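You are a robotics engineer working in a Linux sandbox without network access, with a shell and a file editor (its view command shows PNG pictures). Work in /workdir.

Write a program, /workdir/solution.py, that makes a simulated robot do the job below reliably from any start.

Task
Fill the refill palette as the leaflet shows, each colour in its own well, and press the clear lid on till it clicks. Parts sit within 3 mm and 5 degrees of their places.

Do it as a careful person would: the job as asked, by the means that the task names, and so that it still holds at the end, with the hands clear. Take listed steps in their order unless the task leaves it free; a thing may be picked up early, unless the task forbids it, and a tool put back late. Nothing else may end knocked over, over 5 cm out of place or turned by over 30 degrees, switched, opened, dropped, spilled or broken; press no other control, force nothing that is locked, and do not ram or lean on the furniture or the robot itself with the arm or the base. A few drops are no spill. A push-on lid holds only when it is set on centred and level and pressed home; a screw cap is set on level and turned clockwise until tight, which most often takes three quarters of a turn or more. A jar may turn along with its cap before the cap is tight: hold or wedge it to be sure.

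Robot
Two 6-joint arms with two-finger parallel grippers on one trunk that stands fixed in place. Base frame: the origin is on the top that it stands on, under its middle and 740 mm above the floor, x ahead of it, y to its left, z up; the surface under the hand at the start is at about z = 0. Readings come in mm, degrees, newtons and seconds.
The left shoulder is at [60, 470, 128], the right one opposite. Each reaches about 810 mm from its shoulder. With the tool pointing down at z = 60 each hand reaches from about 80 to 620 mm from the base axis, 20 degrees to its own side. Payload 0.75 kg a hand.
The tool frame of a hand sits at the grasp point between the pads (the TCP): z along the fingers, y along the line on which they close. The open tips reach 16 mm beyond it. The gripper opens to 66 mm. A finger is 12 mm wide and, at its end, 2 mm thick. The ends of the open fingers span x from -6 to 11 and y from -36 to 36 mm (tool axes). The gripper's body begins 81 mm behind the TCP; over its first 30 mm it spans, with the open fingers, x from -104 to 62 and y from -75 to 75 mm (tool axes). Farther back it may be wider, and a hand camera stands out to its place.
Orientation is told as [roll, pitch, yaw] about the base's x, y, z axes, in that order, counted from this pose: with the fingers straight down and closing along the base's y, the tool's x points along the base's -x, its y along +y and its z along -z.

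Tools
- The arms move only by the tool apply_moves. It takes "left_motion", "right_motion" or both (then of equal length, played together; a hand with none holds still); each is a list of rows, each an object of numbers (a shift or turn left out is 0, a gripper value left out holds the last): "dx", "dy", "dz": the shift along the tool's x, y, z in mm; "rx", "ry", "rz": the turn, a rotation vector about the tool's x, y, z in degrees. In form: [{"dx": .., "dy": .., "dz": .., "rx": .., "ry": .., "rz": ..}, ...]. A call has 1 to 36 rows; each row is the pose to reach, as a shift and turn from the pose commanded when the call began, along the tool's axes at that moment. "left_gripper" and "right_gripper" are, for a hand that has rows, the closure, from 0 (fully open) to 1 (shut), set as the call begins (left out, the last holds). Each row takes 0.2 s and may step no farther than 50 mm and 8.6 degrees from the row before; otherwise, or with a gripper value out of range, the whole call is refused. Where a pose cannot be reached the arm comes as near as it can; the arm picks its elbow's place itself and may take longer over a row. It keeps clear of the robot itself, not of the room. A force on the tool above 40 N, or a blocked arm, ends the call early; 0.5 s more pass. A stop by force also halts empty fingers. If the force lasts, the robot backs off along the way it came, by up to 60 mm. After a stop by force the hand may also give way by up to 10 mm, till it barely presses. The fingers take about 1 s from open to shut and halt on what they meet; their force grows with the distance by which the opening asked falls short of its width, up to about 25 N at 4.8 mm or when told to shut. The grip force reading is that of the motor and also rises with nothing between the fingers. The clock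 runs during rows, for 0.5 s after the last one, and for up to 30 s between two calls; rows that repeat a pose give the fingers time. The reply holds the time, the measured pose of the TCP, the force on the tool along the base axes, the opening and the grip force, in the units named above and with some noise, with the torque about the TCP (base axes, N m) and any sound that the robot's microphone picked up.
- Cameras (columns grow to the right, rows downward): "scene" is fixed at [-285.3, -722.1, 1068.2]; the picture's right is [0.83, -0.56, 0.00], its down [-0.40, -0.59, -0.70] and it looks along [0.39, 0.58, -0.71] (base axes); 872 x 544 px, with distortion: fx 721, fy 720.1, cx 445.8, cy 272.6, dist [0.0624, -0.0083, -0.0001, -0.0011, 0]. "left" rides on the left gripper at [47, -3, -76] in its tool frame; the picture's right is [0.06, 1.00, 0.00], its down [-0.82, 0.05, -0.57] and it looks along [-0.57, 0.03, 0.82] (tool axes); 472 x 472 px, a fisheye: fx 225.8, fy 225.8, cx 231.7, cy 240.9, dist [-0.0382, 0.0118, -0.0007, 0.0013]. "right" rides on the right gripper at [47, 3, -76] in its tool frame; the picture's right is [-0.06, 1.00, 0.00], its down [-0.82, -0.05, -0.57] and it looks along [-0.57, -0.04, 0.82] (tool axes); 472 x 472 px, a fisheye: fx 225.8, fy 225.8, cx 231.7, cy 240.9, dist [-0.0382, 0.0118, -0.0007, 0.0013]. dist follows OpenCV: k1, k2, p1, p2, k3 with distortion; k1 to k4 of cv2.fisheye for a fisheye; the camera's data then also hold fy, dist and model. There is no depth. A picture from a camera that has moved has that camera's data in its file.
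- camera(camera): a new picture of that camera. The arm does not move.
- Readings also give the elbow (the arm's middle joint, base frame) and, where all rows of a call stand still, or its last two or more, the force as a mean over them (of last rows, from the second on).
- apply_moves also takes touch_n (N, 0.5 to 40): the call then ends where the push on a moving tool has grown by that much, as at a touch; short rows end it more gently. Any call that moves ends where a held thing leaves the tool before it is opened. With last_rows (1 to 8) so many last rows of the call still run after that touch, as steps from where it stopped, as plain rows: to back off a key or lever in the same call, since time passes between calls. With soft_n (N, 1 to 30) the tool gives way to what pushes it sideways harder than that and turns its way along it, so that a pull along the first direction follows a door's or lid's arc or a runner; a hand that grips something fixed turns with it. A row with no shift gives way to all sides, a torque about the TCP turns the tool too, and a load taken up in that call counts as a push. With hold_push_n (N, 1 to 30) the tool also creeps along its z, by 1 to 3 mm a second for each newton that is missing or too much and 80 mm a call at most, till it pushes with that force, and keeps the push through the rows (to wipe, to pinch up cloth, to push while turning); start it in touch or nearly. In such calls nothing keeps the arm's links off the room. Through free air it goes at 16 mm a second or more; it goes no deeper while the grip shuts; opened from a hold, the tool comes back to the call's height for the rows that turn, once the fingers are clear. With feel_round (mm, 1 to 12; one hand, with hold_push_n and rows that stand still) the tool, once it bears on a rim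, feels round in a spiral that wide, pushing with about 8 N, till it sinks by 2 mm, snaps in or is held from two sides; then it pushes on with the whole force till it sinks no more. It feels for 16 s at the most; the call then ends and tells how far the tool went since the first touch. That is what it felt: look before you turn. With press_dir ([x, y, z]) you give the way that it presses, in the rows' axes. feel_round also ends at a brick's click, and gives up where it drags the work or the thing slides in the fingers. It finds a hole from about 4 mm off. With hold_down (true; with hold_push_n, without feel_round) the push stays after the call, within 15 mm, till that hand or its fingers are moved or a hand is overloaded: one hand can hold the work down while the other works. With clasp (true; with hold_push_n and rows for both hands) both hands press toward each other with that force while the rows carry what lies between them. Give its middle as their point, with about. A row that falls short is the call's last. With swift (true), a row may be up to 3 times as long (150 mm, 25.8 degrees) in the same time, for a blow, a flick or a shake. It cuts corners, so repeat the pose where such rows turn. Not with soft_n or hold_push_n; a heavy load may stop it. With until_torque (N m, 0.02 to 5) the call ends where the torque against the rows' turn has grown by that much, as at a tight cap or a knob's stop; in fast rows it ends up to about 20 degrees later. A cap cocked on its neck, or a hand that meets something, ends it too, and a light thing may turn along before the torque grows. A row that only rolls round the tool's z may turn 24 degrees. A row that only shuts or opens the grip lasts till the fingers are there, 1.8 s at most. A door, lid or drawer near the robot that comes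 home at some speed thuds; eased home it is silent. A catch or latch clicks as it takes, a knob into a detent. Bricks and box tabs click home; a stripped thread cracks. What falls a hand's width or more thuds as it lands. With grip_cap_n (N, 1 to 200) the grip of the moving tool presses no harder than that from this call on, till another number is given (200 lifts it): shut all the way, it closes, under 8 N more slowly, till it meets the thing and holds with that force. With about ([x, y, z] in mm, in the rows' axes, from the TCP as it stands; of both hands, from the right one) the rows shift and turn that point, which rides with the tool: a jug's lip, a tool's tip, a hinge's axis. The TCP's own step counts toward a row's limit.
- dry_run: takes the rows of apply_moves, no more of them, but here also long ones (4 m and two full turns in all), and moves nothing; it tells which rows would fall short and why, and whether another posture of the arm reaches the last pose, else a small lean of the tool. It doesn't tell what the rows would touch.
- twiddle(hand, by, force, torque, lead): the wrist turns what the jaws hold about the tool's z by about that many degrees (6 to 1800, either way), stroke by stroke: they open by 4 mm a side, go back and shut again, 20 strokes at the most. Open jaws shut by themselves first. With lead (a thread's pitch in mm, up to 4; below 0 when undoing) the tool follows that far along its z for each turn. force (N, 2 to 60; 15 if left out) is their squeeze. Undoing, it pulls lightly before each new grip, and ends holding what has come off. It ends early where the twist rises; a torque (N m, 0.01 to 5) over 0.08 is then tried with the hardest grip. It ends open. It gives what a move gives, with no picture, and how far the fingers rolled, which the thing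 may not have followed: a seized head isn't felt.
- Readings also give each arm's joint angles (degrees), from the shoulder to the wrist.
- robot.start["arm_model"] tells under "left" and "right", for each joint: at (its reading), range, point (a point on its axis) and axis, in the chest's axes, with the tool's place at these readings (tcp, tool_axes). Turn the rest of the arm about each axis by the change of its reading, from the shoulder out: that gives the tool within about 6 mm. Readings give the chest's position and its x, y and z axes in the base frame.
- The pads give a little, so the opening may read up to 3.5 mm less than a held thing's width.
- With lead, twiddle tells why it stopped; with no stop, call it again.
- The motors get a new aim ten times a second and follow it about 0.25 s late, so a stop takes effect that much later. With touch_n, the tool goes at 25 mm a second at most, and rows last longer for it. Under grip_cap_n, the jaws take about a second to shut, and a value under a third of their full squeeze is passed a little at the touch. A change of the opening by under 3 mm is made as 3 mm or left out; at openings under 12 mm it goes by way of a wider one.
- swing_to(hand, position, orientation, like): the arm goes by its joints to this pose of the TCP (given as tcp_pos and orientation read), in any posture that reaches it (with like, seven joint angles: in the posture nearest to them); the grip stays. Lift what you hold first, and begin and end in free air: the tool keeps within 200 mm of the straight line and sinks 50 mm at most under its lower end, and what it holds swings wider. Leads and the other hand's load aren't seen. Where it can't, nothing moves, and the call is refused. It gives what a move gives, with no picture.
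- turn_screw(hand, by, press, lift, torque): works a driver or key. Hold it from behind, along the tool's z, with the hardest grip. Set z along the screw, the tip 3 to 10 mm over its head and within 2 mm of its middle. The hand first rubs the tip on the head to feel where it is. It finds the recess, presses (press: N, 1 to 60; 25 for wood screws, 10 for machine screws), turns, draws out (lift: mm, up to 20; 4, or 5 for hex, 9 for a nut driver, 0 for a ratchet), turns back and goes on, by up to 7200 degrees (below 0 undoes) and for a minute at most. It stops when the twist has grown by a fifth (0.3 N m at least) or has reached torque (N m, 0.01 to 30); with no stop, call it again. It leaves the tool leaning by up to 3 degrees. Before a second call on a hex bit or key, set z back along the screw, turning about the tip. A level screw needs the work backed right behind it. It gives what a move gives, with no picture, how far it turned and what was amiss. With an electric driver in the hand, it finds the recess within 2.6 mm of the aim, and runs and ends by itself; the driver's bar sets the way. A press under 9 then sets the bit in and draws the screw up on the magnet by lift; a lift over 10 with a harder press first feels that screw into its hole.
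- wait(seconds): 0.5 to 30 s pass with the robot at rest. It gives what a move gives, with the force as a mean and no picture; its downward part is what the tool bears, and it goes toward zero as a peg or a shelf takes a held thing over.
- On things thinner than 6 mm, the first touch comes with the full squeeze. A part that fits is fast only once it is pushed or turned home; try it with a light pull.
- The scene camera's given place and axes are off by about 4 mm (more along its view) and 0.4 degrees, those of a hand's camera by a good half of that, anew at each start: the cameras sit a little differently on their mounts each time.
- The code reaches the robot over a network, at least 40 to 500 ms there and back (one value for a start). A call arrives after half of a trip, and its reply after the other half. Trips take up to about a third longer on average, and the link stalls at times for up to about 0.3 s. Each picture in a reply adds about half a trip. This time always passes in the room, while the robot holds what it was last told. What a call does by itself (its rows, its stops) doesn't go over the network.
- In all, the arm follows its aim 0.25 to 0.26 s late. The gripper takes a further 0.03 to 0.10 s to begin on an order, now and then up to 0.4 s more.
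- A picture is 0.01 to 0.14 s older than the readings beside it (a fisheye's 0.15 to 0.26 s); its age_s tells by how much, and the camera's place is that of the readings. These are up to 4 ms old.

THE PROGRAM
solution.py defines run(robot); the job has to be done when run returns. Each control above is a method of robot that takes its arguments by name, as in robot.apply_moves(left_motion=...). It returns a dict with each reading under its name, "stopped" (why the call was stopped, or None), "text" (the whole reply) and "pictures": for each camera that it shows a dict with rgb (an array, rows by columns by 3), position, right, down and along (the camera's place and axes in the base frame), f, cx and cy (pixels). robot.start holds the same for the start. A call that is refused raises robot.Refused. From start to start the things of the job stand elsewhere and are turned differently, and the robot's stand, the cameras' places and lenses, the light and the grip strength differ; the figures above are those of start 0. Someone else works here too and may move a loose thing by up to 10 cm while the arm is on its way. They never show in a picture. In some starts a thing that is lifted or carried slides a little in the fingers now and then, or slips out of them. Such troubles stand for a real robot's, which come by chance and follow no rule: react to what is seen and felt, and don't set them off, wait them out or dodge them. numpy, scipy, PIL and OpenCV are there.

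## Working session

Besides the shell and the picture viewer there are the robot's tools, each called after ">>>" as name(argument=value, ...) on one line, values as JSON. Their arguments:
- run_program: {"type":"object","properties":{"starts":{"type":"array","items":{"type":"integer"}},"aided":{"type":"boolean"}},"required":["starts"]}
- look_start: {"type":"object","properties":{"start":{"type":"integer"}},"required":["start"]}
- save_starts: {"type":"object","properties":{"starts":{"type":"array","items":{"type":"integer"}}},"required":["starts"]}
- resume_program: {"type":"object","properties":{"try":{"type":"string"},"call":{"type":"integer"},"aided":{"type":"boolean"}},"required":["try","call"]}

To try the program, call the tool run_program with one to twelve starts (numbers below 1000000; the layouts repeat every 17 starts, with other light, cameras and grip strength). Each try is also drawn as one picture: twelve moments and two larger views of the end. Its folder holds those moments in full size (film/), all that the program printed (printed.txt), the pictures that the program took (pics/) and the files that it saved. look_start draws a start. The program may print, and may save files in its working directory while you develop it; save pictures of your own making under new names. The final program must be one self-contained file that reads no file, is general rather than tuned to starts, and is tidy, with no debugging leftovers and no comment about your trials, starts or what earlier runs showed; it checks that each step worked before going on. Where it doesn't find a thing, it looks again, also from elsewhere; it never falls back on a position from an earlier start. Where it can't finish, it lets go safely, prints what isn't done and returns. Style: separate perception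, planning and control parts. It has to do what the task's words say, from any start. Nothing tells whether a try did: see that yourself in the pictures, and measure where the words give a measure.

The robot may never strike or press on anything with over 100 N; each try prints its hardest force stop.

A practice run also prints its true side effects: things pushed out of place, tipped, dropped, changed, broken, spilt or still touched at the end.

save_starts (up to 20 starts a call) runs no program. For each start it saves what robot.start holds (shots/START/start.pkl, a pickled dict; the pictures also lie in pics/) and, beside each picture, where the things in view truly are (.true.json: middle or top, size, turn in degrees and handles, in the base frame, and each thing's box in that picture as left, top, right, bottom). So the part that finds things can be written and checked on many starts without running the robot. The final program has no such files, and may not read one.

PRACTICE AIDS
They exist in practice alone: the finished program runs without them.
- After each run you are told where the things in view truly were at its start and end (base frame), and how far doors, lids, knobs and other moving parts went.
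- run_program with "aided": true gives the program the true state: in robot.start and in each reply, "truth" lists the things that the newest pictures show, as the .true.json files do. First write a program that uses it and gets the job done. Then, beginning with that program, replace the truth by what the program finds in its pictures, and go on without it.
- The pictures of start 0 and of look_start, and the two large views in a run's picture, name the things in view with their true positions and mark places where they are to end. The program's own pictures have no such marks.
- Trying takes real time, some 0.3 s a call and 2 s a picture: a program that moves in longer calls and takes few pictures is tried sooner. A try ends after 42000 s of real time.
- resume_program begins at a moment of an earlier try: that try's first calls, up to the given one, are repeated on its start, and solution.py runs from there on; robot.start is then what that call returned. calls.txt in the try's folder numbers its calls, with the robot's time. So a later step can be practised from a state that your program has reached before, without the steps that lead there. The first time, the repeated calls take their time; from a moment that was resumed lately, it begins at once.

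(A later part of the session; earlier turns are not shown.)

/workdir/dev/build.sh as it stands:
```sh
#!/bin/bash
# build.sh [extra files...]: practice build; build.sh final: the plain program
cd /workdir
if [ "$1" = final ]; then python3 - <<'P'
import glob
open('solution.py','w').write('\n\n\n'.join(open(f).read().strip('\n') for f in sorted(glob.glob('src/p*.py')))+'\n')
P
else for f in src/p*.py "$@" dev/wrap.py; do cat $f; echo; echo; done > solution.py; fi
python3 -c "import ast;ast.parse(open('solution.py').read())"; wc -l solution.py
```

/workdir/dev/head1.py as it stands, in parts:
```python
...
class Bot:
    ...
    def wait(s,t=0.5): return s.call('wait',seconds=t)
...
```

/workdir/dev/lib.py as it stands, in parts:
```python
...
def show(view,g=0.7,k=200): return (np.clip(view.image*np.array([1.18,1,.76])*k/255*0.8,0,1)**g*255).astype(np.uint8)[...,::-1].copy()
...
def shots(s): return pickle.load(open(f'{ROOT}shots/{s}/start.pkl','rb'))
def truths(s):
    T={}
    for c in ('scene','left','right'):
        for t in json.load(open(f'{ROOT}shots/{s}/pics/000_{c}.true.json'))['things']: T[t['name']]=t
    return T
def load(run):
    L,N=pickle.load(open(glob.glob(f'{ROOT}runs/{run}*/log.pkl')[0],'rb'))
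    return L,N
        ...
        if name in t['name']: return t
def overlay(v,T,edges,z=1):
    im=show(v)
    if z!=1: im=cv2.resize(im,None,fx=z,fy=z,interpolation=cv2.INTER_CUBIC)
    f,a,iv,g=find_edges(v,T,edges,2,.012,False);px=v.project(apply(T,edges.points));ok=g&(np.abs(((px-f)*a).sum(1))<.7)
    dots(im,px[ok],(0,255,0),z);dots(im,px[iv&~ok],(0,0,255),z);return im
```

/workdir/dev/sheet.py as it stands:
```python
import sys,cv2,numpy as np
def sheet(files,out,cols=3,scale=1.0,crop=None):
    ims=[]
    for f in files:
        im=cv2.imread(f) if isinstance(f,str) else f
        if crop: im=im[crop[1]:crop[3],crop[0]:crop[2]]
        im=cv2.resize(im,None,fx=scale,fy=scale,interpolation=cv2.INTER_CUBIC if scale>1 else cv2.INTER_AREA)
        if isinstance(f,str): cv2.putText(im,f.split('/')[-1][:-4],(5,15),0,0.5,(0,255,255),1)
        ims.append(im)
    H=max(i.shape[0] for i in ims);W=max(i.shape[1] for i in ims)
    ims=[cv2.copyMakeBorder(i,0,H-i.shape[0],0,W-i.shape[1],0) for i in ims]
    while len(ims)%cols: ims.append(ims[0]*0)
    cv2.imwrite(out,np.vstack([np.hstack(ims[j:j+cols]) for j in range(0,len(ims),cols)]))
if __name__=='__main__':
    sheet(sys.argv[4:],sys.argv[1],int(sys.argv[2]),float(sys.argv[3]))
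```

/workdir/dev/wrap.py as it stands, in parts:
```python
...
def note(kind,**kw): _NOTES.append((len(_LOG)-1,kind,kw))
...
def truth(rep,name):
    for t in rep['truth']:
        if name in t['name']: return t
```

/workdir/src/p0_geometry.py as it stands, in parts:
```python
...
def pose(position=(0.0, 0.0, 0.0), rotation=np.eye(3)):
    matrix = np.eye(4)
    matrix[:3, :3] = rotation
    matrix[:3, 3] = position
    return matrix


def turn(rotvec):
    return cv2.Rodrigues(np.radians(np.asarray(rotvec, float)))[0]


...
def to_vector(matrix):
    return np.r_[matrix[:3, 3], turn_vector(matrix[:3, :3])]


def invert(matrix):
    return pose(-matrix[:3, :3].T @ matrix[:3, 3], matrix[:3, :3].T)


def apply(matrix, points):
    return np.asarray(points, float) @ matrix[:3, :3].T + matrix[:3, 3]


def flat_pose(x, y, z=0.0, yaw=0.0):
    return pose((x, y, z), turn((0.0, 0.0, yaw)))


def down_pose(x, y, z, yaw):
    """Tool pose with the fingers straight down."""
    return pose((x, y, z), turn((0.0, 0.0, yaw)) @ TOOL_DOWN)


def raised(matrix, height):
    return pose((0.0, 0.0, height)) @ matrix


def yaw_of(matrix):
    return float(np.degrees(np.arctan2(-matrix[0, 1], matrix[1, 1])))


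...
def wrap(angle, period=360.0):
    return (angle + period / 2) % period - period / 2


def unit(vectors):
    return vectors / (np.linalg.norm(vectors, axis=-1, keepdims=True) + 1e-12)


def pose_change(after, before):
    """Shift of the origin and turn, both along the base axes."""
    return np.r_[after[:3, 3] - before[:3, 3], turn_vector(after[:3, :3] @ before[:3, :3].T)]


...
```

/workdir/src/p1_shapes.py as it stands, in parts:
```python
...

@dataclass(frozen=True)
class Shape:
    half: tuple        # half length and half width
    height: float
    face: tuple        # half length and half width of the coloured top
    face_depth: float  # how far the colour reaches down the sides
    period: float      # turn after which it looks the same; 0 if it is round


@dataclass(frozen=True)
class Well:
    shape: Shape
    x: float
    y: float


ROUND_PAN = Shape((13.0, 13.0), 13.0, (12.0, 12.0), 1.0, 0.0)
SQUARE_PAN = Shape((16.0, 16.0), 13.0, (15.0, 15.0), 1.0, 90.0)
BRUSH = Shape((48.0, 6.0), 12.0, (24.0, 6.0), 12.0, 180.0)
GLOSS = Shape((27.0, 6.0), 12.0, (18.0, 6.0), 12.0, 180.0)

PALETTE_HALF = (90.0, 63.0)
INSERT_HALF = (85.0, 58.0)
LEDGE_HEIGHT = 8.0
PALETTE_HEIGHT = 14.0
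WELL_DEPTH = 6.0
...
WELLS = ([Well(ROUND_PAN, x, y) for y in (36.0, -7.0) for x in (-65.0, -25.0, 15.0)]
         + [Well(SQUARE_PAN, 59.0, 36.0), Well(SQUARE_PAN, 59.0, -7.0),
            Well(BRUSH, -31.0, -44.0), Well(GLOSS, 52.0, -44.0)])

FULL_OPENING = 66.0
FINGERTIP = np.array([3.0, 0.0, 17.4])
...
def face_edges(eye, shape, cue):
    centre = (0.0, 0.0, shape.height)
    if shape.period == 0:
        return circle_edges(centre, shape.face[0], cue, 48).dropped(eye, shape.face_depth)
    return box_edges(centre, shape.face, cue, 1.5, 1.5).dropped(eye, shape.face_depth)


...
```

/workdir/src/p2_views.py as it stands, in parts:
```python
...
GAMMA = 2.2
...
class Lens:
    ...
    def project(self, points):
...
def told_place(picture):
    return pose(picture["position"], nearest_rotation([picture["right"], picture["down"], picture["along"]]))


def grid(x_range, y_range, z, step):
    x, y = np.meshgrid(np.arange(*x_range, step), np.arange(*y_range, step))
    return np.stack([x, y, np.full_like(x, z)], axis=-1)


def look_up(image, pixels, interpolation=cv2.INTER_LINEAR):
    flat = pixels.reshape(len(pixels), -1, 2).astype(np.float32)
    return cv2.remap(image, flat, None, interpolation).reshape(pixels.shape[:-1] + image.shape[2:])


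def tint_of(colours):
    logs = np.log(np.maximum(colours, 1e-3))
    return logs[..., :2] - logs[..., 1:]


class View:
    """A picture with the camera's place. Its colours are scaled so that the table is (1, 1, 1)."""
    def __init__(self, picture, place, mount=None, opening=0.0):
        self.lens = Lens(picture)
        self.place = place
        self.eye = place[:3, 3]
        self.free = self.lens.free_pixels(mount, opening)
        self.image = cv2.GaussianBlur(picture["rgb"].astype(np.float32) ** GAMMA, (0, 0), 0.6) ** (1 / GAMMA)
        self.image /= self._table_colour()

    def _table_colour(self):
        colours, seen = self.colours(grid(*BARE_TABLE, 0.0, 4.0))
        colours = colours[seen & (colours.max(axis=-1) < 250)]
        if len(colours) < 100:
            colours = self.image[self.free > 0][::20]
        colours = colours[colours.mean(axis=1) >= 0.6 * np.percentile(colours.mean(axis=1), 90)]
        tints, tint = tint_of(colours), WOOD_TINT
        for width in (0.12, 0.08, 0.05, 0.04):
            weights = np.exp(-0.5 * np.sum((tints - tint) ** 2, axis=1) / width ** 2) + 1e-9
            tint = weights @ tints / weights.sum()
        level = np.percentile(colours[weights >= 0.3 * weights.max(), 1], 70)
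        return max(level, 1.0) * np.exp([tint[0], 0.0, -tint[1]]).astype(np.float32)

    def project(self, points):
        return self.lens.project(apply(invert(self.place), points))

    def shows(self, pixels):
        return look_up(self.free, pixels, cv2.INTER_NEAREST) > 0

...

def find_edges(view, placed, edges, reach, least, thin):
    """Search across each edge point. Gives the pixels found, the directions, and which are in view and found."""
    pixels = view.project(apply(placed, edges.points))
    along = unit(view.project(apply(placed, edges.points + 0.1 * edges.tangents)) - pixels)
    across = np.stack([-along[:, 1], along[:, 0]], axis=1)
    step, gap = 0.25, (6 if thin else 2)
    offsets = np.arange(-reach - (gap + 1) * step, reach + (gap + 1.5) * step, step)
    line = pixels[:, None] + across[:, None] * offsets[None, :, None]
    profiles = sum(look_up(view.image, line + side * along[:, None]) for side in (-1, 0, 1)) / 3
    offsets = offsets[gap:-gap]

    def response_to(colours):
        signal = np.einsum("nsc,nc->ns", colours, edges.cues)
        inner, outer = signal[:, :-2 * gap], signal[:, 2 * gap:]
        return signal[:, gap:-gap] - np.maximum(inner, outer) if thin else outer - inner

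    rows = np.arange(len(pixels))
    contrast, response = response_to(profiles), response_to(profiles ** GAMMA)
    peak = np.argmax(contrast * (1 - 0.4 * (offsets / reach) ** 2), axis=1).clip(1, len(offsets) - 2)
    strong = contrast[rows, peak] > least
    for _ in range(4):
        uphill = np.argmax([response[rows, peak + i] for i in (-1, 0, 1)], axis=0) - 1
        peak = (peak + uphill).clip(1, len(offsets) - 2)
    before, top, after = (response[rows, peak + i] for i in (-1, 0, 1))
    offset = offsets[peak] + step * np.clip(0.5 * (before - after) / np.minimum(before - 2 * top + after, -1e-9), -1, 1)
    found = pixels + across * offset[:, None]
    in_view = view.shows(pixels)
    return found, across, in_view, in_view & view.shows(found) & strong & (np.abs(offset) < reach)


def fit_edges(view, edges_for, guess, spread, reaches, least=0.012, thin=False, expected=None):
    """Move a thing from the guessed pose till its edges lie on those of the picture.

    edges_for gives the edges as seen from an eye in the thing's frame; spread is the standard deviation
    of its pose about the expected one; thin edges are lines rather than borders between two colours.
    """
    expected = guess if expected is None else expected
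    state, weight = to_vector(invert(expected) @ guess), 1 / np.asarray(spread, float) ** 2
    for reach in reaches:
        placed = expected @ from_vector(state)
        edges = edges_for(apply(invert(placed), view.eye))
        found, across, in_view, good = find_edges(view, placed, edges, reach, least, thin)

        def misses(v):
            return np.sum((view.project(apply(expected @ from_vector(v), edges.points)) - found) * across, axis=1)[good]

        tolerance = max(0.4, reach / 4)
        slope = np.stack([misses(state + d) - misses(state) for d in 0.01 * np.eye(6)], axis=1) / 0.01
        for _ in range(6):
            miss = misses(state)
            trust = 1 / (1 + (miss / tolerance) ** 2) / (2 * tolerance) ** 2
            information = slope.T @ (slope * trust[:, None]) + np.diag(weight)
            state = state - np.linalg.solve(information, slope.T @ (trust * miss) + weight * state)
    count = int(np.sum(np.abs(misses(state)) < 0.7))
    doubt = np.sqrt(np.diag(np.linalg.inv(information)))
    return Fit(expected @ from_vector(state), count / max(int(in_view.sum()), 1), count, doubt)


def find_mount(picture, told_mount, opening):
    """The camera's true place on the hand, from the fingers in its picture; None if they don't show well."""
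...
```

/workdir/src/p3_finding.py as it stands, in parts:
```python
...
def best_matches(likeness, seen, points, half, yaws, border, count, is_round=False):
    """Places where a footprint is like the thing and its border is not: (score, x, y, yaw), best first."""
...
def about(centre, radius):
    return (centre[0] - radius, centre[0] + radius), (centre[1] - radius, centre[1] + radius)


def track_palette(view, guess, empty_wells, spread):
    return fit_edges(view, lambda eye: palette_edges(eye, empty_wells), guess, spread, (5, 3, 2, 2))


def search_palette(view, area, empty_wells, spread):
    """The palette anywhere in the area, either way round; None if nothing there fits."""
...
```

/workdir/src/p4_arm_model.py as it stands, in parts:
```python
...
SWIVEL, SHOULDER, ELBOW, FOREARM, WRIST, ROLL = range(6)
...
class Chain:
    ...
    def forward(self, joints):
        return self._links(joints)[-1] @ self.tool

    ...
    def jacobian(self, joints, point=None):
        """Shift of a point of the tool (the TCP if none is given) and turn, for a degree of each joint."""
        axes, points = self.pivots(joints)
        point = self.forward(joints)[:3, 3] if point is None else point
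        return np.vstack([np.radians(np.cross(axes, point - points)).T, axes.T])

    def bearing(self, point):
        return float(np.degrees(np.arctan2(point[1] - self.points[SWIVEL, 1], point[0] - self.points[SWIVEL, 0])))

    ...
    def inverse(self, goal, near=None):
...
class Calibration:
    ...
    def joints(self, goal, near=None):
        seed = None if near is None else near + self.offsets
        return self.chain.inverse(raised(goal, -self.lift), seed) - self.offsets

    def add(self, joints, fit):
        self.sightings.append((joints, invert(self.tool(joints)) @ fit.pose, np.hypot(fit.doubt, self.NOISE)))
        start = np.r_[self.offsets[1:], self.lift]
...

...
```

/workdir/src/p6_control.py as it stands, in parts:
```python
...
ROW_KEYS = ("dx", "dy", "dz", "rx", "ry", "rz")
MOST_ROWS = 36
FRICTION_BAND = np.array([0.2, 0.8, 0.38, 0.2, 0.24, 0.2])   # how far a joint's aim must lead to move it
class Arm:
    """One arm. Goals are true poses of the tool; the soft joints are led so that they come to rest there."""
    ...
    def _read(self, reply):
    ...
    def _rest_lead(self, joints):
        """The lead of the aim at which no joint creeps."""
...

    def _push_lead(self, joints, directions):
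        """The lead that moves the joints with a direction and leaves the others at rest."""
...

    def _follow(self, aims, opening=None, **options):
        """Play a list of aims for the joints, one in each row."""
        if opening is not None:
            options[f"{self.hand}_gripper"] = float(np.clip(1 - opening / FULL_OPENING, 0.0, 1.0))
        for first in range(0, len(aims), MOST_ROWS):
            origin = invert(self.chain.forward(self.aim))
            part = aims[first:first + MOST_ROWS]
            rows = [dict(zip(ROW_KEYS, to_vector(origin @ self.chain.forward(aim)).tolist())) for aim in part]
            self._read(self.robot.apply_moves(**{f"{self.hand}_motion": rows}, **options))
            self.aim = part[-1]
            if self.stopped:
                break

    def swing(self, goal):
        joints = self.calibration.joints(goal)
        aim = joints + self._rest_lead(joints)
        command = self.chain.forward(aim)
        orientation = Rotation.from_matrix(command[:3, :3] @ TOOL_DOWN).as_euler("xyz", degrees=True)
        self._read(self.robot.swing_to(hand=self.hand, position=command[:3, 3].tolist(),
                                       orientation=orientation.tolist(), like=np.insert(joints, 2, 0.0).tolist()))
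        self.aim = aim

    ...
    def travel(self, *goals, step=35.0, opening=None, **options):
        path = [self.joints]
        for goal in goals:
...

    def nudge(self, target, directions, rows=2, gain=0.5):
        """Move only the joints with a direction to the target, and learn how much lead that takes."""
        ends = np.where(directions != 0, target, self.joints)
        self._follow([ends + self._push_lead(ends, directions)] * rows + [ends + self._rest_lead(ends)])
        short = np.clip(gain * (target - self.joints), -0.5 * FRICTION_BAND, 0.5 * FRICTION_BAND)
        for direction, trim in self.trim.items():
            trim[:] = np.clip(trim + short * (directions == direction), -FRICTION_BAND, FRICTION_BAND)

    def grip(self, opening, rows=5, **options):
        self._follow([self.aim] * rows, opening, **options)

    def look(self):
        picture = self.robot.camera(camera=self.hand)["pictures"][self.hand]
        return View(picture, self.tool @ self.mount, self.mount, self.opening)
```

View /workdir/tmp/a.png

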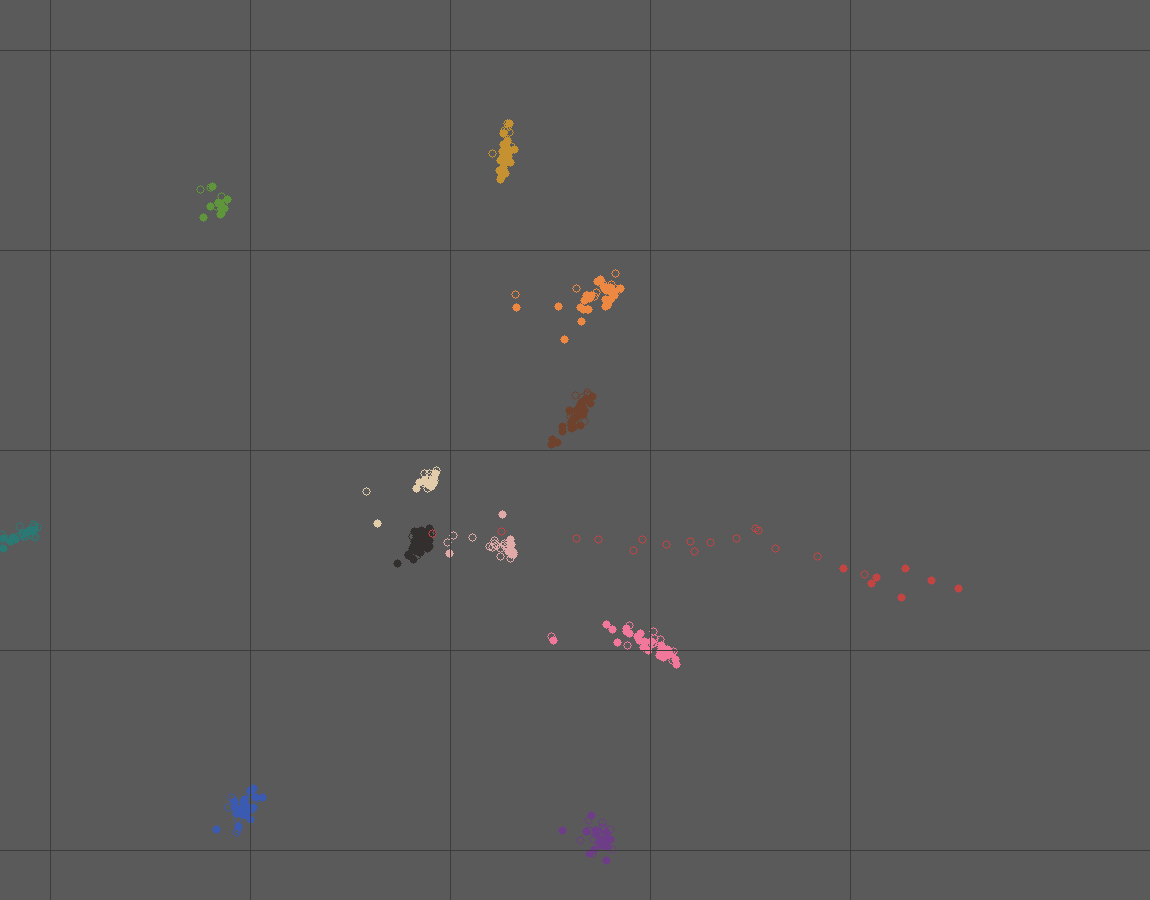

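```bash
cd /workdir && python3 - <<'E'
s=open('src/p2_views.py').read()
s=s.replace("""        self.image /= self._table_colour()
""","""        table = self._table_colour()
        self.image /= table
        self.brightest = 255.0 / table
""").replace("colours = colours[seen & (colours.max(axis=-1) < 250)]","colours = colours[seen]")
a=s.index('def find_edges');b=s.index('def fit_edges')
s=s[:a]+'''def border_contrast(profiles, cues):
    """A change of colour in the direction of the cue."""
    signal = np.einsum("nsc,nc->ns", profiles, cues)
    return signal[:, 8:-4] - signal[:, 4:-8]


def line_contrast(profiles, cues):
    """A thin line that stands out from both its sides in the direction of the cue."""
    signal = np.einsum("nsc,nc->ns", profiles, cues)
    return signal[:, 6:-6] - np.maximum(signal[:, :-12], signal[:, 12:])


def face_contrast(profiles, cues):
    """The first change away from the colour that the cue gives."""
    distance = np.linalg.norm(profiles - cues[:, None], axis=-1)
    rise = distance[:, 8:-4] - distance[:, 4:-8]
    return rise * np.clip(1.3 - distance[:, :-12] / (distance[:, 12:] + 1e-3), 0.0, 1.0)


def find_edges(view, placed, edges, reach, contrast, least):
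    """Search across each edge point. Gives the pixels found, the directions, and which are in view and found."""
    pixels = view.project(apply(placed, edges.points))
    along = unit(view.project(apply(placed, edges.points + 0.1 * edges.tangents)) - pixels)
    across = np.stack([-along[:, 1], along[:, 0]], axis=1)
    step = 0.25
    offsets = np.arange(-reach - 7 * step, reach + 7.5 * step, step)
    line = pixels[:, None] + across[:, None] * offsets[None, :, None]
    profiles = sum(look_up(view.image, line + side * along[:, None]) for side in (-1, 0, 1)) / 3
    offsets, rows = offsets[6:-6], np.arange(len(pixels))
    seen = contrast(profiles, edges.cues)
    peak = np.argmax(seen * (1 - 0.4 * (offsets / reach) ** 2), axis=1).clip(1, len(offsets) - 2)
    strong = seen[rows, peak] > least
    # Blur mixes light, so the edge lies where the change is steepest once the picture's gamma is undone.
    light = contrast(profiles ** GAMMA, edges.cues ** GAMMA if contrast is face_contrast else edges.cues)
    for _ in range(4):
        peak = (peak + np.argmax([light[rows, peak + i] for i in (-1, 0, 1)], axis=0) - 1).clip(1, len(offsets) - 2)
    before, top, after = (light[rows, peak + i] for i in (-1, 0, 1))
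    offset = offsets[peak] + step * np.clip(0.5 * (before - after) / np.minimum(before - 2 * top + after, -1e-9), -1, 1)
    found = pixels + across * offset[:, None]
    in_view = view.shows(pixels)
    return found, across, in_view, in_view & view.shows(found) & strong & (np.abs(offset) < reach)


'''+s[b:]
s=s.replace("least=0.012, thin=False, expected=None","contrast=border_contrast, least=0.012, expected=None").replace("find_edges(view, placed, edges, reach, least, thin)","find_edges(view, placed, edges, reach, contrast, least)")
s=s.replace("""    of its pose about the expected one; thin edges are lines rather than borders between two colours.""","""    of its pose about the expected one; reaches are the search widths, in pixels, of the rounds.""")
open('src/p2_views.py','w').write(s)
s=open('dev/lib.py').read()
s=s.replace("def overlay(v,T,edges,z=1):","def overlay(v,T,edges,z=1,con=None):").replace("edges,2,.012,False)","edges,2,con or border_contrast,.012)")
open('dev/lib.py','w').write(s)
s=open('src/p1_shapes.py').read()
s=s.replace("FULL_OPENING =",'''
@dataclass(frozen=True)
class Kind:
    name: str
    shape: Shape
    colours: tuple     # as shares of the table's red, green and blue; several where it shines


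KINDS = (
    Kind("cream eyeshadow", ROUND_PAN, ((1.14, 1.22, 1.33),)),
    Kind("gold eyeshadow", ROUND_PAN, ((1.0, 0.87, 0.38),)),
    Kind("brown eyeshadow", ROUND_PAN, ((0.55, 0.39, 0.35),)),
    Kind("teal eyeshadow", ROUND_PAN, ((0.2, 0.71, 0.9),)),
    Kind("purple eyeshadow", ROUND_PAN, ((0.55, 0.36, 1.05),)),
    Kind("black eyeshadow", ROUND_PAN, ((0.25, 0.28, 0.36),)),
    Kind("blue eyeshadow", ROUND_PAN, ((0.3, 0.53, 1.37),)),
    Kind("green eyeshadow", ROUND_PAN, ((0.48, 0.88, 0.45),)),
    Kind("lip gloss", GLOSS, ((0.88, 0.22, 0.34), (0.95, 0.42, 0.56), (1.05, 0.65, 0.84))),
    Kind("brush", BRUSH, ((1.1, 0.95, 1.22), (1.16, 1.1, 1.38))),
    Kind("orange blusher", SQUARE_PAN, ((1.2, 0.8, 0.52),)),
    Kind("pink blusher", SQUARE_PAN, ((1.21, 0.7, 1.19),)),
)

FULL_OPENING =''')
open('src/p1_shapes.py','w').write(s)
E
cat >> src/p3_finding.py <<'E'


def likeness(view, colours, references):
    """From 0 to 1, how like one of the references each colour is; shade counts less than glare."""
    def features(values):
        return tint_of(values + 0.05), np.log(values.mean(axis=-1) + 0.05)

    tint, level = features(colours)
    scores = []
    for reference in references:
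        own_tint, own_level = features(np.minimum(reference, view.brightest))
        tint_miss = np.linalg.norm(tint - own_tint, axis=-1) / (0.04 + 0.2 * np.linalg.norm(own_tint))
        level_miss = (level - own_level) / np.where(level < own_level, 0.45, 0.2)
        scores.append(np.exp(-0.5 * (tint_miss ** 2 + level_miss ** 2)))
    return np.max(scores, axis=0)


def face_colours(view, shape, placed):
    x, y = np.meshgrid(*(np.linspace(-0.55, 0.55, 7) * half for half in shape.face))
    colours, seen = view.colours(apply(placed, np.stack([x, y, np.full_like(x, shape.height)], axis=-1)))
    return colours[seen]


def track_part(view, kind, guess, spread, reaches=(4, 3, 2, 2), expected=None):
    """The part near the guessed pose; None unless both its colour and its outline show there."""
    colours = face_colours(view, kind.shape, guess)
    weights = likeness(view, colours, kind.colours)
    if len(colours) < 10 or weights.mean() < 0.1:
        return None
    own = weights @ colours / weights.sum()
    fit = fit_edges(view, lambda eye: face_edges(eye, kind.shape, own), guess, spread, reaches,
                    face_contrast, 0.015, expected)
    colours = face_colours(view, kind.shape, fit.pose)
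    if len(colours) < 10 or likeness(view, colours, kind.colours).mean() < 0.25:
        return None
    return fit if fit.support > 0.5 and fit.count >= 12 else None


def part_matches(view, kind, area, floor, count):
    shape = kind.shape
    points = grid(*area, floor + shape.height - shape.face_depth / 3, 1.5)
    colours, seen = view.colours(points)
    yaws = np.arange(0.0, shape.period, 10.0) if shape.period else np.zeros(1)
    matches = best_matches(likeness(view, colours, kind.colours), seen, points, shape.face, yaws, 7.0, count,
                           is_round=not shape.period)
    return [(score, flat_pose(x, y, floor, yaw)) for score, x, y, yaw in matches if score > 0.15]


def search_part(view, kind, area, floor, spread, allowed=lambda placed: True):
    """The part anywhere in the area, lying at about this height; None if it doesn't show."""
    best_score, best = 0.0, None
    for score, guess in part_matches(view, kind, area, floor, 5):
        if score > best_score and allowed(guess):
            fit = track_part(view, kind, guess, spread)
            if fit is not None and score * fit.support > best_score:
                best_score, best = score * fit.support, fit
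    return best
E
cat > dev/u8.py <<'E'
from lib import *
import time
area=((20,420),(-340,460));bad=[];n=0;S={}
def check(v,T,tag,pal):
    global n
    for k in KINDS:
        t=[t for t in T if k.name in t['name']]
        al=lambda g: np.any(np.abs(apply(invert(pal),g[:3,3])[:2])>np.add(PALETTE_HALF,5))
        f=search_part(v,k,area,2.,(10,10,3,1,1,10),al);m=part_matches(v,k,area,2.,3)
        if not t: 
            if f: print(tag,k.name,'found, no truth',f.pose[:3,3])
            continue
        t=t[0];c=np.array(t['centre'],float);n+=1
        vis=v.colours(c[None]+grid((-10,11),(-10,11),6,5).reshape(-1,3))[1].mean()
        if f is None:
            if vis>.99: print(tag,k.name,'MISS',c,[(round(s,2),g[:2,3]) for s,g in m]);bad.append((v,c))
        elif np.hypot(*(f.pose[:2,3]-c[:2]))>45: print(tag,k.name,'WRONG',c,vis,f.pose[:3,3],round(f.support,2),[(round(s,2),g[:2,3]) for s,g in m]);bad.append((v,f.pose[:3,3]))
        else: S.setdefault(k.name,[]).append((f.support,m[0][0]))
t0=time.time()
for s in range(17):
    st=shots(s);T=truths(s);t=T['refill palette'];p=st['pictures']['scene']
    check(View(p,told_place(p)),json.load(open(f'../shots/{s}/pics/000_scene.true.json'))['things'],s,flat_pose(*t['centre'][:2],0,t['yaw']))
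print(n,time.time()-t0)
for k,v in S.items(): print(k,len(v),np.percentile(v,[0,10,50],axis=0).T.ravel())
ims=[]
for v,c in bad[:24]:
    u=v.project(c[None])[0];ims.append(cv2.resize(cv2.getRectSubPix(show(v),(60,60),tuple(map(float,u))),None,fx=3,fy=3,interpolation=cv2.INTER_CUBIC))
if ims: sheet(ims,'../tmp/a.png',8,1)
E
cd dev && python3 u8.py
```

```text
0 lip gloss MISS [ 214. -268.   10.] [(0.48, array([ 218., -262.])), (0.37, array([ 219.5, -250. ])), (0.24, array([ 207.5, -256. ]))]
1 cream eyeshadow MISS [ 66. 191.   6.] [(0.58, array([ 60.5, 191. ])), (0.37, array([ 186.5, -334. ])), (0.34, array([ 417.5, -230.5]))]
1 blue eyeshadow found, no truth [282.72 266.53   2.31]
2 green eyeshadow found, no truth [218.38 313.33   1.99]
3 blue eyeshadow found, no truth [290.39 264.45   1.49]
3 green eyeshadow found, no truth [236.64 312.6    2.03]
4 blue eyeshadow found, no truth [277.13 268.65   1.72]
4 green eyeshadow found, no truth [223.33 316.8    1.99]
5 purple eyeshadow MISS [229. 357.  10.] [(0.82, array([218. , 354.5]))]
6 blue eyeshadow found, no truth [278.08 256.37   2.51]
6 green eyeshadow found, no truth [224.48 303.62   1.82]
6 lip gloss MISS [ 190. -265.   10.] [(0.26, array([348.5, 242. ])), (0.26, array([339.5, 231.5])), (0.25, array([327.5, 240.5]))]
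6 brush WRONG [117. -79.   6.] 1.0 [ 190.62 -267.93    2.16] 0.53 [(0.83, array([114.5, -82. ])), (0.55, array([125., -76.])), (0.54, array([104., -88.]))]
7 green eyeshadow found, no truth [241.35 308.58   2.13]
8 gold eyeshadow MISS [283. 213.  10.] [(0.63, array([282.5, 212. ]))]
9 green eyeshadow found, no truth [253.19 311.16   1.88]
10 cream eyeshadow MISS [ 80. 254.   6.] [(0.66, array([ 77. , 249.5])), (0.28, array([ 419. , -146.5])), (0.21, array([417.5,  51.5]))]
10 green eyeshadow found, no truth [226.86 303.47   1.32]
11 blue eyeshadow found, no truth [276.91 266.5    1.51]
11 green eyeshadow found, no truth [222.96 314.22   1.83]
11 brush MISS [105. -86.   6.] [(0.78, array([ 99.5, -82. ])), (0.51, array([101., -70.])), (0.49, array([ 98., -94.]))]
12 cream eyeshadow MISS [123. 187.   6.] [(0.52, array([120.5, 189.5])), (0.3, array([ 419. , -200.5])), (0.28, array([ 186.5, -325. ]))]
12 blue eyeshadow MISS [287. 257.  10.] [(0.81, array([284. , 261.5]))]
13 green eyeshadow found, no truth [230.53 355.94   1.66]
13 lip gloss MISS [ 122. -107.    6.] [(0.7, array([ 122., -109.])), (0.41, array([122., -97.])), (0.4, array([ 122., -121.]))]
14 brush MISS [ 214. -226.   10.] []
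15 blue eyeshadow found, no truth [287.11 260.06   2.58]
15 green eyeshadow found, no truth [232.72 308.16   1.71]
16 purple eyeshadow MISS [229. 357.  10.] [(0.83, array([233., 356.]))]
16 green eyeshadow found, no truth [232.78 308.52   1.7 ]
16 lip gloss MISS [ 94. -76.   6.] []
186 84.04491448402405
cream eyeshadow 14 [0.98 1.   1.   0.6  0.7  0.78]
gold eyeshadow 16 [0.56 0.6  0.83 0.48 0.53 0.59]
brown eyeshadow 17 [0.81 0.94 0.98 0.62 0.65 0.76]
teal eyeshadow 17 [0.58 0.74 0.94 0.51 0.56 0.61]
purple eyeshadow 15 [0.52 0.55 0.67 0.71 0.73 0.77]
black eyeshadow 17 [0.85 0.95 1.   0.69 0.71 0.79]
blue eyeshadow 9 [0.54 0.59 0.73 0.82 0.83 0.85]
green eyeshadow 6 [0.56 0.65 0.94 0.72 0.72 0.78]
brush 14 [0.51 0.52 0.59 0.65 0.68 0.82]
orange blusher 17 [1.   1.   1.   0.67 0.75 0.79]
pink blusher 17 [0.88 1.   1.   0.73 0.81 0.87]
lip gloss 13 [0.52 0.53 0.6  0.48 0.61 0.68]
```

View /workdir/tmp/a.png

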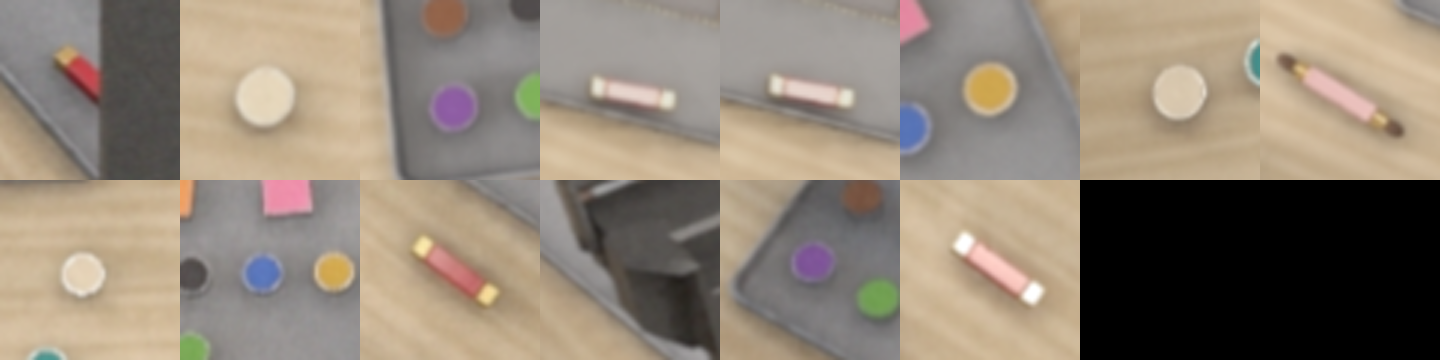

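```bash
cd /workdir && cat >> src/p3_finding.py <<'E'


def follow_palette(view, last, empty_wells, spread):
    """The palette where it last lay, or else nearby, the same way round as before."""
    fits = [track_palette(view, last, empty_wells, spread)]
    if fits[0].support < 0.8:
        found = search_palette(view, about(last[:3, 3], 230.0), empty_wells, (15.0, 15.0, *spread[2:5], 8.0))
        if found is not None:
            half_turns = np.round(wrap(yaw_of(found.pose) - yaw_of(last)) / 180.0)
            guess = flat_pose(*found.pose[:2, 3], last[2, 3], yaw_of(found.pose) + 180.0 * half_turns)
            fits.append(track_palette(view, guess, empty_wells, spread))
    best = max(fits, key=lambda fit: fit.count)
    return best if best.support > 0.45 and best.count > 40 else None


def crossing(sights, shape):
    """Where the part stands, from (eye, pose) of two views, and by how much the two lines of sight miss."""
    eyes = np.array([eye for eye, _ in sights])
    rays = unit(np.array([apply(placed, (0.0, 0.0, shape.height)) for _, placed in sights]) - eyes)
    across = np.eye(3) - rays[:, :, None] * rays[:, None, :]
    top = np.linalg.solve(across.sum(axis=0), np.einsum("nij,nj->i", across, eyes))
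    gap = np.linalg.norm(np.einsum("nij,nj->ni", across, top - eyes), axis=1).sum()
    rotation = sights[-1][1][:3, :3]
    return pose(top - rotation[:, 2] * shape.height, rotation), float(gap)
E
cat > src/p5_planning.py <<'E'
# ======================================================================================
# Planning: what lies where, and how the hand gets at it
# ======================================================================================

GRIP_DEPTH = 6.0           # how far the fingertips reach down a part's sides
APPROACH_GAP = 6.0         # between each open finger and the part
RELEASE_GAP = 3.0
CAMERA_OFFSET = 47.0       # from the fingers to the hand's camera, along the tool's x
LOOK_HEIGHT = 45.0
CARRY_HEIGHT = 33.0        # of a carried part's underside
HAND_BODY = np.array([[x, y, z] for x in (-104.0, 62.0) for y in (-75.0, 75.0) for z in (-81.0, -111.0)])
LEAFLET_GAP = 12.0


@dataclass
class Part:
    kind: Kind
    well: Well = None
    pose: np.ndarray = None
    seated: bool = False


class Scene:
    """Where the things were last seen."""

    def __init__(self):
        self.parts = [Part(kind) for kind in KINDS]
        self.palette = self.lid = self.leaflet = None

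    def empty_wells(self):
        taken = [part.well for part in self.parts if part.seated]
        return [well for well in WELLS if well not in taken]

    def seat(self, well):
        return self.palette @ pose((well.x, well.y, PALETTE_HEIGHT - WELL_DEPTH))

    def on_palette(self, placed, margin=0.0):
        return footprint_distance(self.palette, PALETTE_HALF, placed[None, :3, 3])[0] < margin

    def obstacles(self, but):
        """Footprints of the things that the fingers must not come down on."""
        found = [(self.seat(part.well) if part.seated else part.pose, part.kind.shape.half, not part.kind.shape.period)
                 for part in self.parts if part is not but and part.pose is not None]
        return found + ([(self.lid, LID_HALF, False)] if self.lid is not None else [])

    def leaflet_gap(self, tool):
        """How far the hand's body stays in front of the leaflet."""
        return float(apply(invert(self.leaflet), apply(tool, HAND_BODY))[:, 2].min())

    def backed_off(self, tool):
        """The pose, drawn back from the leaflet till the hand can turn any way."""
        gap = min(self.leaflet_gap(tool @ flat_pose(0.0, 0.0, 0.0, yaw)) for yaw in range(0, 360, 15))
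        away = self.leaflet[:3, 2] * (1, 1, 0)
        return pose(away / (away @ away) * max(0.0, LEAFLET_GAP - gap)) @ tool


def footprint_distance(placed, half, points, is_round=False):
    local = apply(invert(placed), points)[:, :2]
    if is_round:
        return np.linalg.norm(local, axis=1) - half[0]
    outside = np.abs(local) - half
    return np.linalg.norm(np.maximum(outside, 0.0), axis=1) + np.minimum(outside.max(axis=1), 0.0)


def finger_gap(tool, opening, obstacles):
    feet = apply(tool, [[x, side * (opening / 2 + y), FINGERTIP[2]]
                        for x in (-6.0, 2.5, 11.0) for y in (0.0, 5.0) for side in (-1, 1)])
    return min((footprint_distance(placed, half, feet, is_round).min() for placed, half, is_round in obstacles),
               default=np.inf)


def grasp_pose(placed, height, yaw):
    """The tool, straight down, with its fingertips at this height over the thing's middle."""
    tool = down_pose(0.0, 0.0, 0.0, yaw)
    return pose(apply(placed, (0.0, 0.0, height)) - tool[:3, :3] @ FINGERTIP, tool[:3, :3])


def look_pose(grasp):
    """From here the camera looks straight down on what the fingers will grasp."""
    return raised(grasp @ pose((-CAMERA_OFFSET, 0.0, 0.0)), LOOK_HEIGHT)


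def turns_alike(period):
    return np.arange(0.0, 360.0, period or 15.0)


def merit(arm, scene, tools, opening, obstacles):
    """How well the arm can take up these poses, the first with its fingers down; below 0 if it can't."""
    room = min(arm.chain.room(tool) for tool in tools)
    gap = finger_gap(tools[0], opening, obstacles)
    if room < 7.0 or gap < 0.5 or min(scene.leaflet_gap(tool) for tool in tools) < LEAFLET_GAP:
        return -1.0
    roll = abs(arm.chain.inverse(tools[0])[ROLL])
    return 10.0 + min(room, 25.0) / 10.0 + min(gap, 5.0) - roll / 180.0


def plan_grasp(arm, scene, part):
    """The best pose of the tool for taking the part, or None."""
    shape, obstacles = part.kind.shape, scene.obstacles(part)
    options = []
    for yaw in yaw_of(part.pose) + turns_alike(shape.period):
        tool = grasp_pose(part.pose, shape.height - GRIP_DEPTH, yaw)
        options.append((merit(arm, scene, [tool, look_pose(tool)], 2 * (shape.half[1] + APPROACH_GAP), obstacles), tool))
    score, tool = max(options, key=lambda option: option[0])
    return tool if score > 0 else None


def plan_placing(arm, scene, part, held):
    """The part's pose in its well, turned so that the hand has room and its camera overlooks the palette."""
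    shape, obstacles = part.kind.shape, scene.obstacles(part)
    options = []
    for yaw in turns_alike(shape.period):
        seat = scene.seat(part.well) @ flat_pose(0.0, 0.0, 0.0, yaw)
        tool = seat @ invert(held)
        score = merit(arm, scene, [tool, raised(tool, CARRY_HEIGHT)], 2 * (shape.half[1] + RELEASE_GAP), obstacles)
        overlook = tool[:3, 0] @ unit(scene.palette[:3, 3] - seat[:3, 3])
        options.append((score + 2.0 * overlook if score > 0 else score, yaw))
    score, yaw = max(options)
    return pose((part.well.x, part.well.y, PALETTE_HEIGHT - WELL_DEPTH), turn((0.0, 0.0, yaw))) if score > 0 else None


def route(scene, start, goal, below):
    """Poses that lead from one tool pose to another over everything; below is how far the hand's load reaches down."""
    clear = CARRY_HEIGHT
    if scene.lid is not None:
        line = np.linspace(start[:3, 3], goal[:3, 3], 30)
        if footprint_distance(scene.lid, LID_HALF, line).min() < 55.0:
            clear = LID_HEIGHT + 22.0
    ends = [raised(tool, max(0.0, clear + below - tool[2, 3])) for tool in (start, goal)]
    stops = [start, ends[0], scene.backed_off(ends[0]), scene.backed_off(ends[1]), ends[1]]
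    kept = [goal]
    for tool in stops[:0:-1]:
        if min(np.linalg.norm(pose_change(tool, other)) for other in (kept[0], start)) > 4.0:
            kept.insert(0, tool)
    return kept
E
python3 - <<'E'
s=open('/workdir/src/p1_shapes.py').read()
s=s.replace("FULL_OPENING =","LID_HALF = (89.0, 62.0)\nLID_HEIGHT = 39.0\n\nFULL_OPENING =")
open('/workdir/src/p1_shapes.py','w').write(s)
s=open('/workdir/src/p6_control.py').read()
a=s.index('    def _follow');b=s.index('    def swing')
s=s[:a]+'''    def _follow(self, aims, opening=None, **options):
        """Play a list of aims for the joints, one in each row; long steps are divided."""
        if opening is not None:
            options[f"{self.hand}_gripper"] = float(np.clip(1 - opening / FULL_OPENING, 0.0, 1.0))
        steps = []
        for before, aim in zip([self.aim] + aims, aims):
            change = pose_change(self.chain.forward(aim), self.chain.forward(before))
            count = int(max(np.linalg.norm(change[:3]) / 45.0, np.linalg.norm(change[3:]) / 8.0)) + 1
            steps += list(np.linspace(before, aim, count + 1)[1:])
        for first in range(0, len(steps), MOST_ROWS):
            origin = invert(self.chain.forward(self.aim))
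            part = steps[first:first + MOST_ROWS]
            rows = [dict(zip(ROW_KEYS, to_vector(origin @ self.chain.forward(aim)).tolist())) for aim in part]
            self._read(self.robot.apply_moves(**{f"{self.hand}_motion": rows}, **options))
            self.aim = self.joints.copy() if self.stopped else part[-1]
            if self.stopped:
                break

'''+s[b:]
a=s.index('    def nudge');b=s.index('    def grip')
s=s[:a]+'''    def _nudge(self, target, directions, learn=True):
        """Move only the joints with a direction to the target, and learn how much lead that takes."""
        ends = np.where(directions != 0, target, self.joints)
        self._follow([ends + self._push_lead(ends, directions)] * 2 + [ends + self._rest_lead(ends)])
        if learn:
            short = 0.4 * np.clip(target - self.joints, -FRICTION_BAND, FRICTION_BAND)
            for direction, trim in self.trim.items():
                trim[:] = np.clip(trim + short * (directions == direction), -FRICTION_BAND / 2, FRICTION_BAND / 2)

    def settle(self, goal, point, play, twist, above):
        """Come to rest so that, when the shoulder alone lowers the tool, this point of it meets its goal.

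        play (mm) and twist (degrees) are the errors allowed; above is the height at which to wait.
        """
        target = self.calibration.joints(goal, self.joints)
        slope = self.chain.jacobian(target + self.calibration.offsets, apply(goal, point))
        target[SHOULDER] += above / slope[2, SHOULDER]
        on_arrival = slope - np.outer(slope[:, SHOULDER], slope[2]) / slope[2, SHOULDER]
        allowed = np.array([play, play, above / 2, 1.2, 1.2, twist])
        effect = np.vstack([on_arrival[:2], slope[2], on_arrival[3:]]) / allowed[:, None]
        for tries in range(16):
            miss = target - self.joints
            error = effect @ miss
            if max(np.hypot(*error[:2]), np.abs(error[2:]).max()) < 1 + tries / 16:
                return True
            blame = np.linalg.norm(effect, axis=0) * np.abs(miss)
            self._nudge(target, np.sign(miss) * (blame >= min(0.45, blame.max())), learn=tries > 0)
        return False

    def sink(self, point, height, within):
        """Lower a point of the tool by the shoulder alone. Gives how far above the height it came to rest."""
        directions, extra = np.eye(6)[SHOULDER], 0.0
        for _ in range(6):
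            left = apply(self.tool, point)[2] - height
            if left < within or extra > 2.0:
                break
            rate = self.chain.jacobian(self.joints, apply(self.read_pose, point))[2, SHOULDER]
            self._nudge(self.joints - directions * (min(left, 9.0) + extra) / rate, -directions * np.sign(rate), False)
            extra = extra + 1.1 if apply(self.tool, point)[2] - height > left - 0.4 else 0.0
        return apply(self.tool, point)[2] - height

'''+s[b:]
s=s.replace('''    def look(self):
        picture = self.robot.camera(camera=self.hand)["pictures"][self.hand]
        return View(picture, self.tool @ self.mount, self.mount, self.opening)''','''    def picture(self):
        return self.robot.camera(camera=self.hand)["pictures"][self.hand]

    def view_of(self, picture):
        return View(picture, self.tool @ self.mount, self.mount, self.opening)

    def look(self):
        return self.view_of(self.picture())''')
open('/workdir/src/p6_control.py','w').write(s)
E
cat > dev/j3.py <<'E'
WORK=((20.,420.),(-340.,460.))
ORDER=['cream','gold','brown','teal','purple','black','pink','orange','brush','gloss']
def run(robot):
    A={h:Arm(robot,h) for h in ('left','right')}
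    park={'left':down_pose(330,480,220,0),'right':down_pose(330,-470,230,0)}
    for h in ('right','left'): A[h].swing(raised(A[h].tool,10));A[h].travel(park[h],step=45)
    rep=robot.camera(camera='scene');p=rep['pictures']['scene'];v=View(p,told_place(p));S=Scene()
    S.palette=search_palette(v,WORK,WELLS,(15,15,3,.5,.5,10)).pose
    t=truth(rep,'leaflet') or dict(centre=[512,60,0],yaw=-90);S.leaflet=flat_pose(*t['centre'][:2],0,t['yaw'])@pose((0,-96,0),turn((60,0,0)))
    t=truth(rep,'clear');S.lid=flat_pose(*t['centre'][:2],8,t['yaw'])
    for part in S.parts:
        m=[g for s,g in part_matches(v,part.kind,WORK,2.,8) if not S.on_palette(g,5)]
        part.pose=m[0] if m else None
        for w,n in zip(WELLS,ORDER):
            if n in part.kind.name: part.well=w
    def go(a,g,below=20,**kw): a.travel(*route(S,a.tool,g,below),**kw)
    for h in ('left','right'):
        a=A[h];b=a.chain.bearing(S.palette[:3,3])
        for k,(dy,z,back) in enumerate(((0,110,0),(80,75,30),(-80,90,50),(-20,60,80))):
            g=down_pose(*S.palette[:2,3],z,b+dy);g=pose(-back*turn((0,0,b))[:,0])@g@pose((-35,0,0))
            while a.chain.room(g)<8: g=pose(-10*turn((0,0,b))[:,0])@g
            go(a,g,step=45);pic=a.picture()
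            if k==0: a.mount=find_mount(pic,a.mount,a.opening)
            f=search_palette(a.view_of(pic),about(S.palette[:3,3],200),S.empty_wells(),(30,30,15,5,5,10))
            if f is None: print('no palette');continue
            it=invert(a.tool)@f.pose;a.calibration.add(a.joints,f);S.palette=a.tool@it
            note('cal',hand=h,sup=f.support,off=a.calibration.offsets.copy(),lift=a.calibration.lift,pal=S.palette)
        S.palette=flat_pose(*S.palette[:2,3],0,yaw_of(S.palette))
        for part in S.parts:
            if part.well is None or (h=='right')!=(part.kind.shape.period==180): continue
            k=part.kind;sh=k.shape;w=2*sh.half[1];top=(0,0,sh.height);N=dict(part=k.name,hand=h)
            def rec(tag,v,f,**kw): note(tag,fit=f,place=v.place,mount=a.mount,opening=a.opening,tool=a.tool,**N,**kw)
            g=plan_grasp(a,S,part);go(a,look_pose(g),opening=w+2*APPROACH_GAP)
            v=a.look();f=search_part(v,k,about(part.pose[:3,3],130),2.,(10,10,2,.3,.3,10),lambda g:not S.on_palette(g,5));rec('look',v,f)
            if f is None: print(k.name,'not seen');continue
            part.pose=f.pose;s1=(v.eye,f.pose);g=plan_grasp(a,S,part);go(a,raised(g,16),below=0)
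            v=a.look();f=track_part(v,k,part.pose,(4,4,2,.3,.3,5),(8,5,3,2,2));rec('hover',v,f)
            if f is None: print(k.name,'not seen 2');continue
            P,gap=crossing([s1,(v.eye,f.pose)],sh);note('cross',P=P,gap=gap,**N)
            P[2,3]=np.clip(P[2,3],-2,6)
            yaw=yaw_of(g) if not sh.period else yaw_of(g)+wrap(yaw_of(P)-yaw_of(g),sh.period)
            g=grasp_pose(P,sh.height-GRIP_DEPTH,yaw);a.travel(raised(g,4));ok=a.settle(g,FINGERTIP,1.2,2,4);left=a.sink(FINGERTIP,apply(g,FINGERTIP)[2],.8)
            v=a.look();rec('down',v,track_part(v,k,P,(4,4,2,.3,.3,5)))
            a.grip(0,6);held=invert(a.tool)@P;o=a.opening;held[1,3]=0
            v=a.look();rec('shut',v,track_part(v,k,a.tool@held,(2,2,2,2,2,3)),held=held)
            a.travel(raised(a.tool,28));v=a.look();f=track_part(v,k,a.tool@held,(2,2,2,2,2,3));rec('lifted',v,f,held=held)
            seat=plan_placing(a,S,part,held);go(a,raised(S.palette@seat@invert(held),25),below=held[2,3],step=30)
            for z in (25,13):
                if z==13: a.travel(raised(S.palette@seat@invert(held),13))
                v=a.look();f=track_part(v,k,a.tool@held,(2,1,.7,1,1,2));rec('carry%d'%z,v,f,held=held)
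                if f: held=invert(a.tool)@f.pose
                fp=follow_palette(v,S.palette,S.empty_wells(),(5,5,1,.2,.2,3));rec('pal%d'%z,v,fp,wells=S.empty_wells())
                if fp: S.palette=fp.pose
            g=raised(S.palette@seat@invert(held),5);ok2=a.settle(g,held[:3,3],.6,.6 if sh.period else 5,6)
            rim=apply(S.palette,(part.well.x,part.well.y,14))[2];l1=a.sink(held[:3,3],rim-4,1.5);F=a.force;l2=a.sink(held[:3,3],rim-7,.5) if l1<2 else 99
            e=to_vector(invert(S.palette@seat)@a.tool@held)
            v=a.look();rec('in',v,track_part(v,k,a.tool@held,(2,2,2,2,2,3)),held=held)
            a.grip(w+2*RELEASE_GAP,3);a.travel(raised(a.tool,20),look_pose(a.tool));part.seated=True
            v=a.look();fp=follow_palette(v,S.palette,S.empty_wells(),(5,5,1,.2,.2,3));rec('palafter',v,fp,wells=S.empty_wells())
            if fp: S.palette=fp.pose
            f=track_part(v,k,S.palette@seat,(2,2,2,2,2,3));rec('after',v,f)
            print(k.name[:6],'z %.1f gap %.1f left %.1f open %.1f'%(P[2,3],gap,left,o),ok,ok2,'l %.1f %.1f'%(l1,l2),e.round(1),f and to_vector(invert(S.palette@seat)@f.pose).round(1))
        go(a,park[h],step=45,opening=66)
    robot.camera(camera='scene')
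E
dev/build.sh dev/j3.py; cd dev; python3 - <<'E'
from lib import *
import time
st=shots(1);R=type('R',(),dict(start=st))
a=Arm(R,'left');S=Scene();S.palette=flat_pose(252,33,0,-76);S.leaflet=flat_pose(515,60,0,-89)@pose((0,-96,0),turn((60,0,0)));S.lid=flat_pose(310,-210,8,-90)
p=S.parts[0];p.pose=flat_pose(66,191);p.well=WELLS[0]
t=time.time();g=plan_grasp(a,S,p);print(g,time.time()-t);held=invert(g)@p.pose;s=plan_placing(a,S,p,held);print(s,time.time()-t);print([r[:3,3] for r in route(S,g,S.palette@s@invert(held),24)]);print(S.leaflet_gap(down_pose(380,60,30,0)))
E
```

```text
1084 solution.py
[[  0.    1.    0.   66. ]
 [  1.   -0.    0.  188. ]
 [  0.    0.   -1.   24.4]
 [  0.    0.    0.    1. ]] 0.2020432949066162
[[ -0.71   0.71   0.   -65.  ]
 [ -0.71  -0.71   0.    36.  ]
 [  0.     0.     1.     8.  ]
 [  0.     0.     0.     1.  ]] 0.39416027069091797
[array([ 66., 188.,  57.]), array([272.75, 107.35,  57.  ]), array([272.75, 107.35,  32.4 ])]
-1.9293071916521285
```

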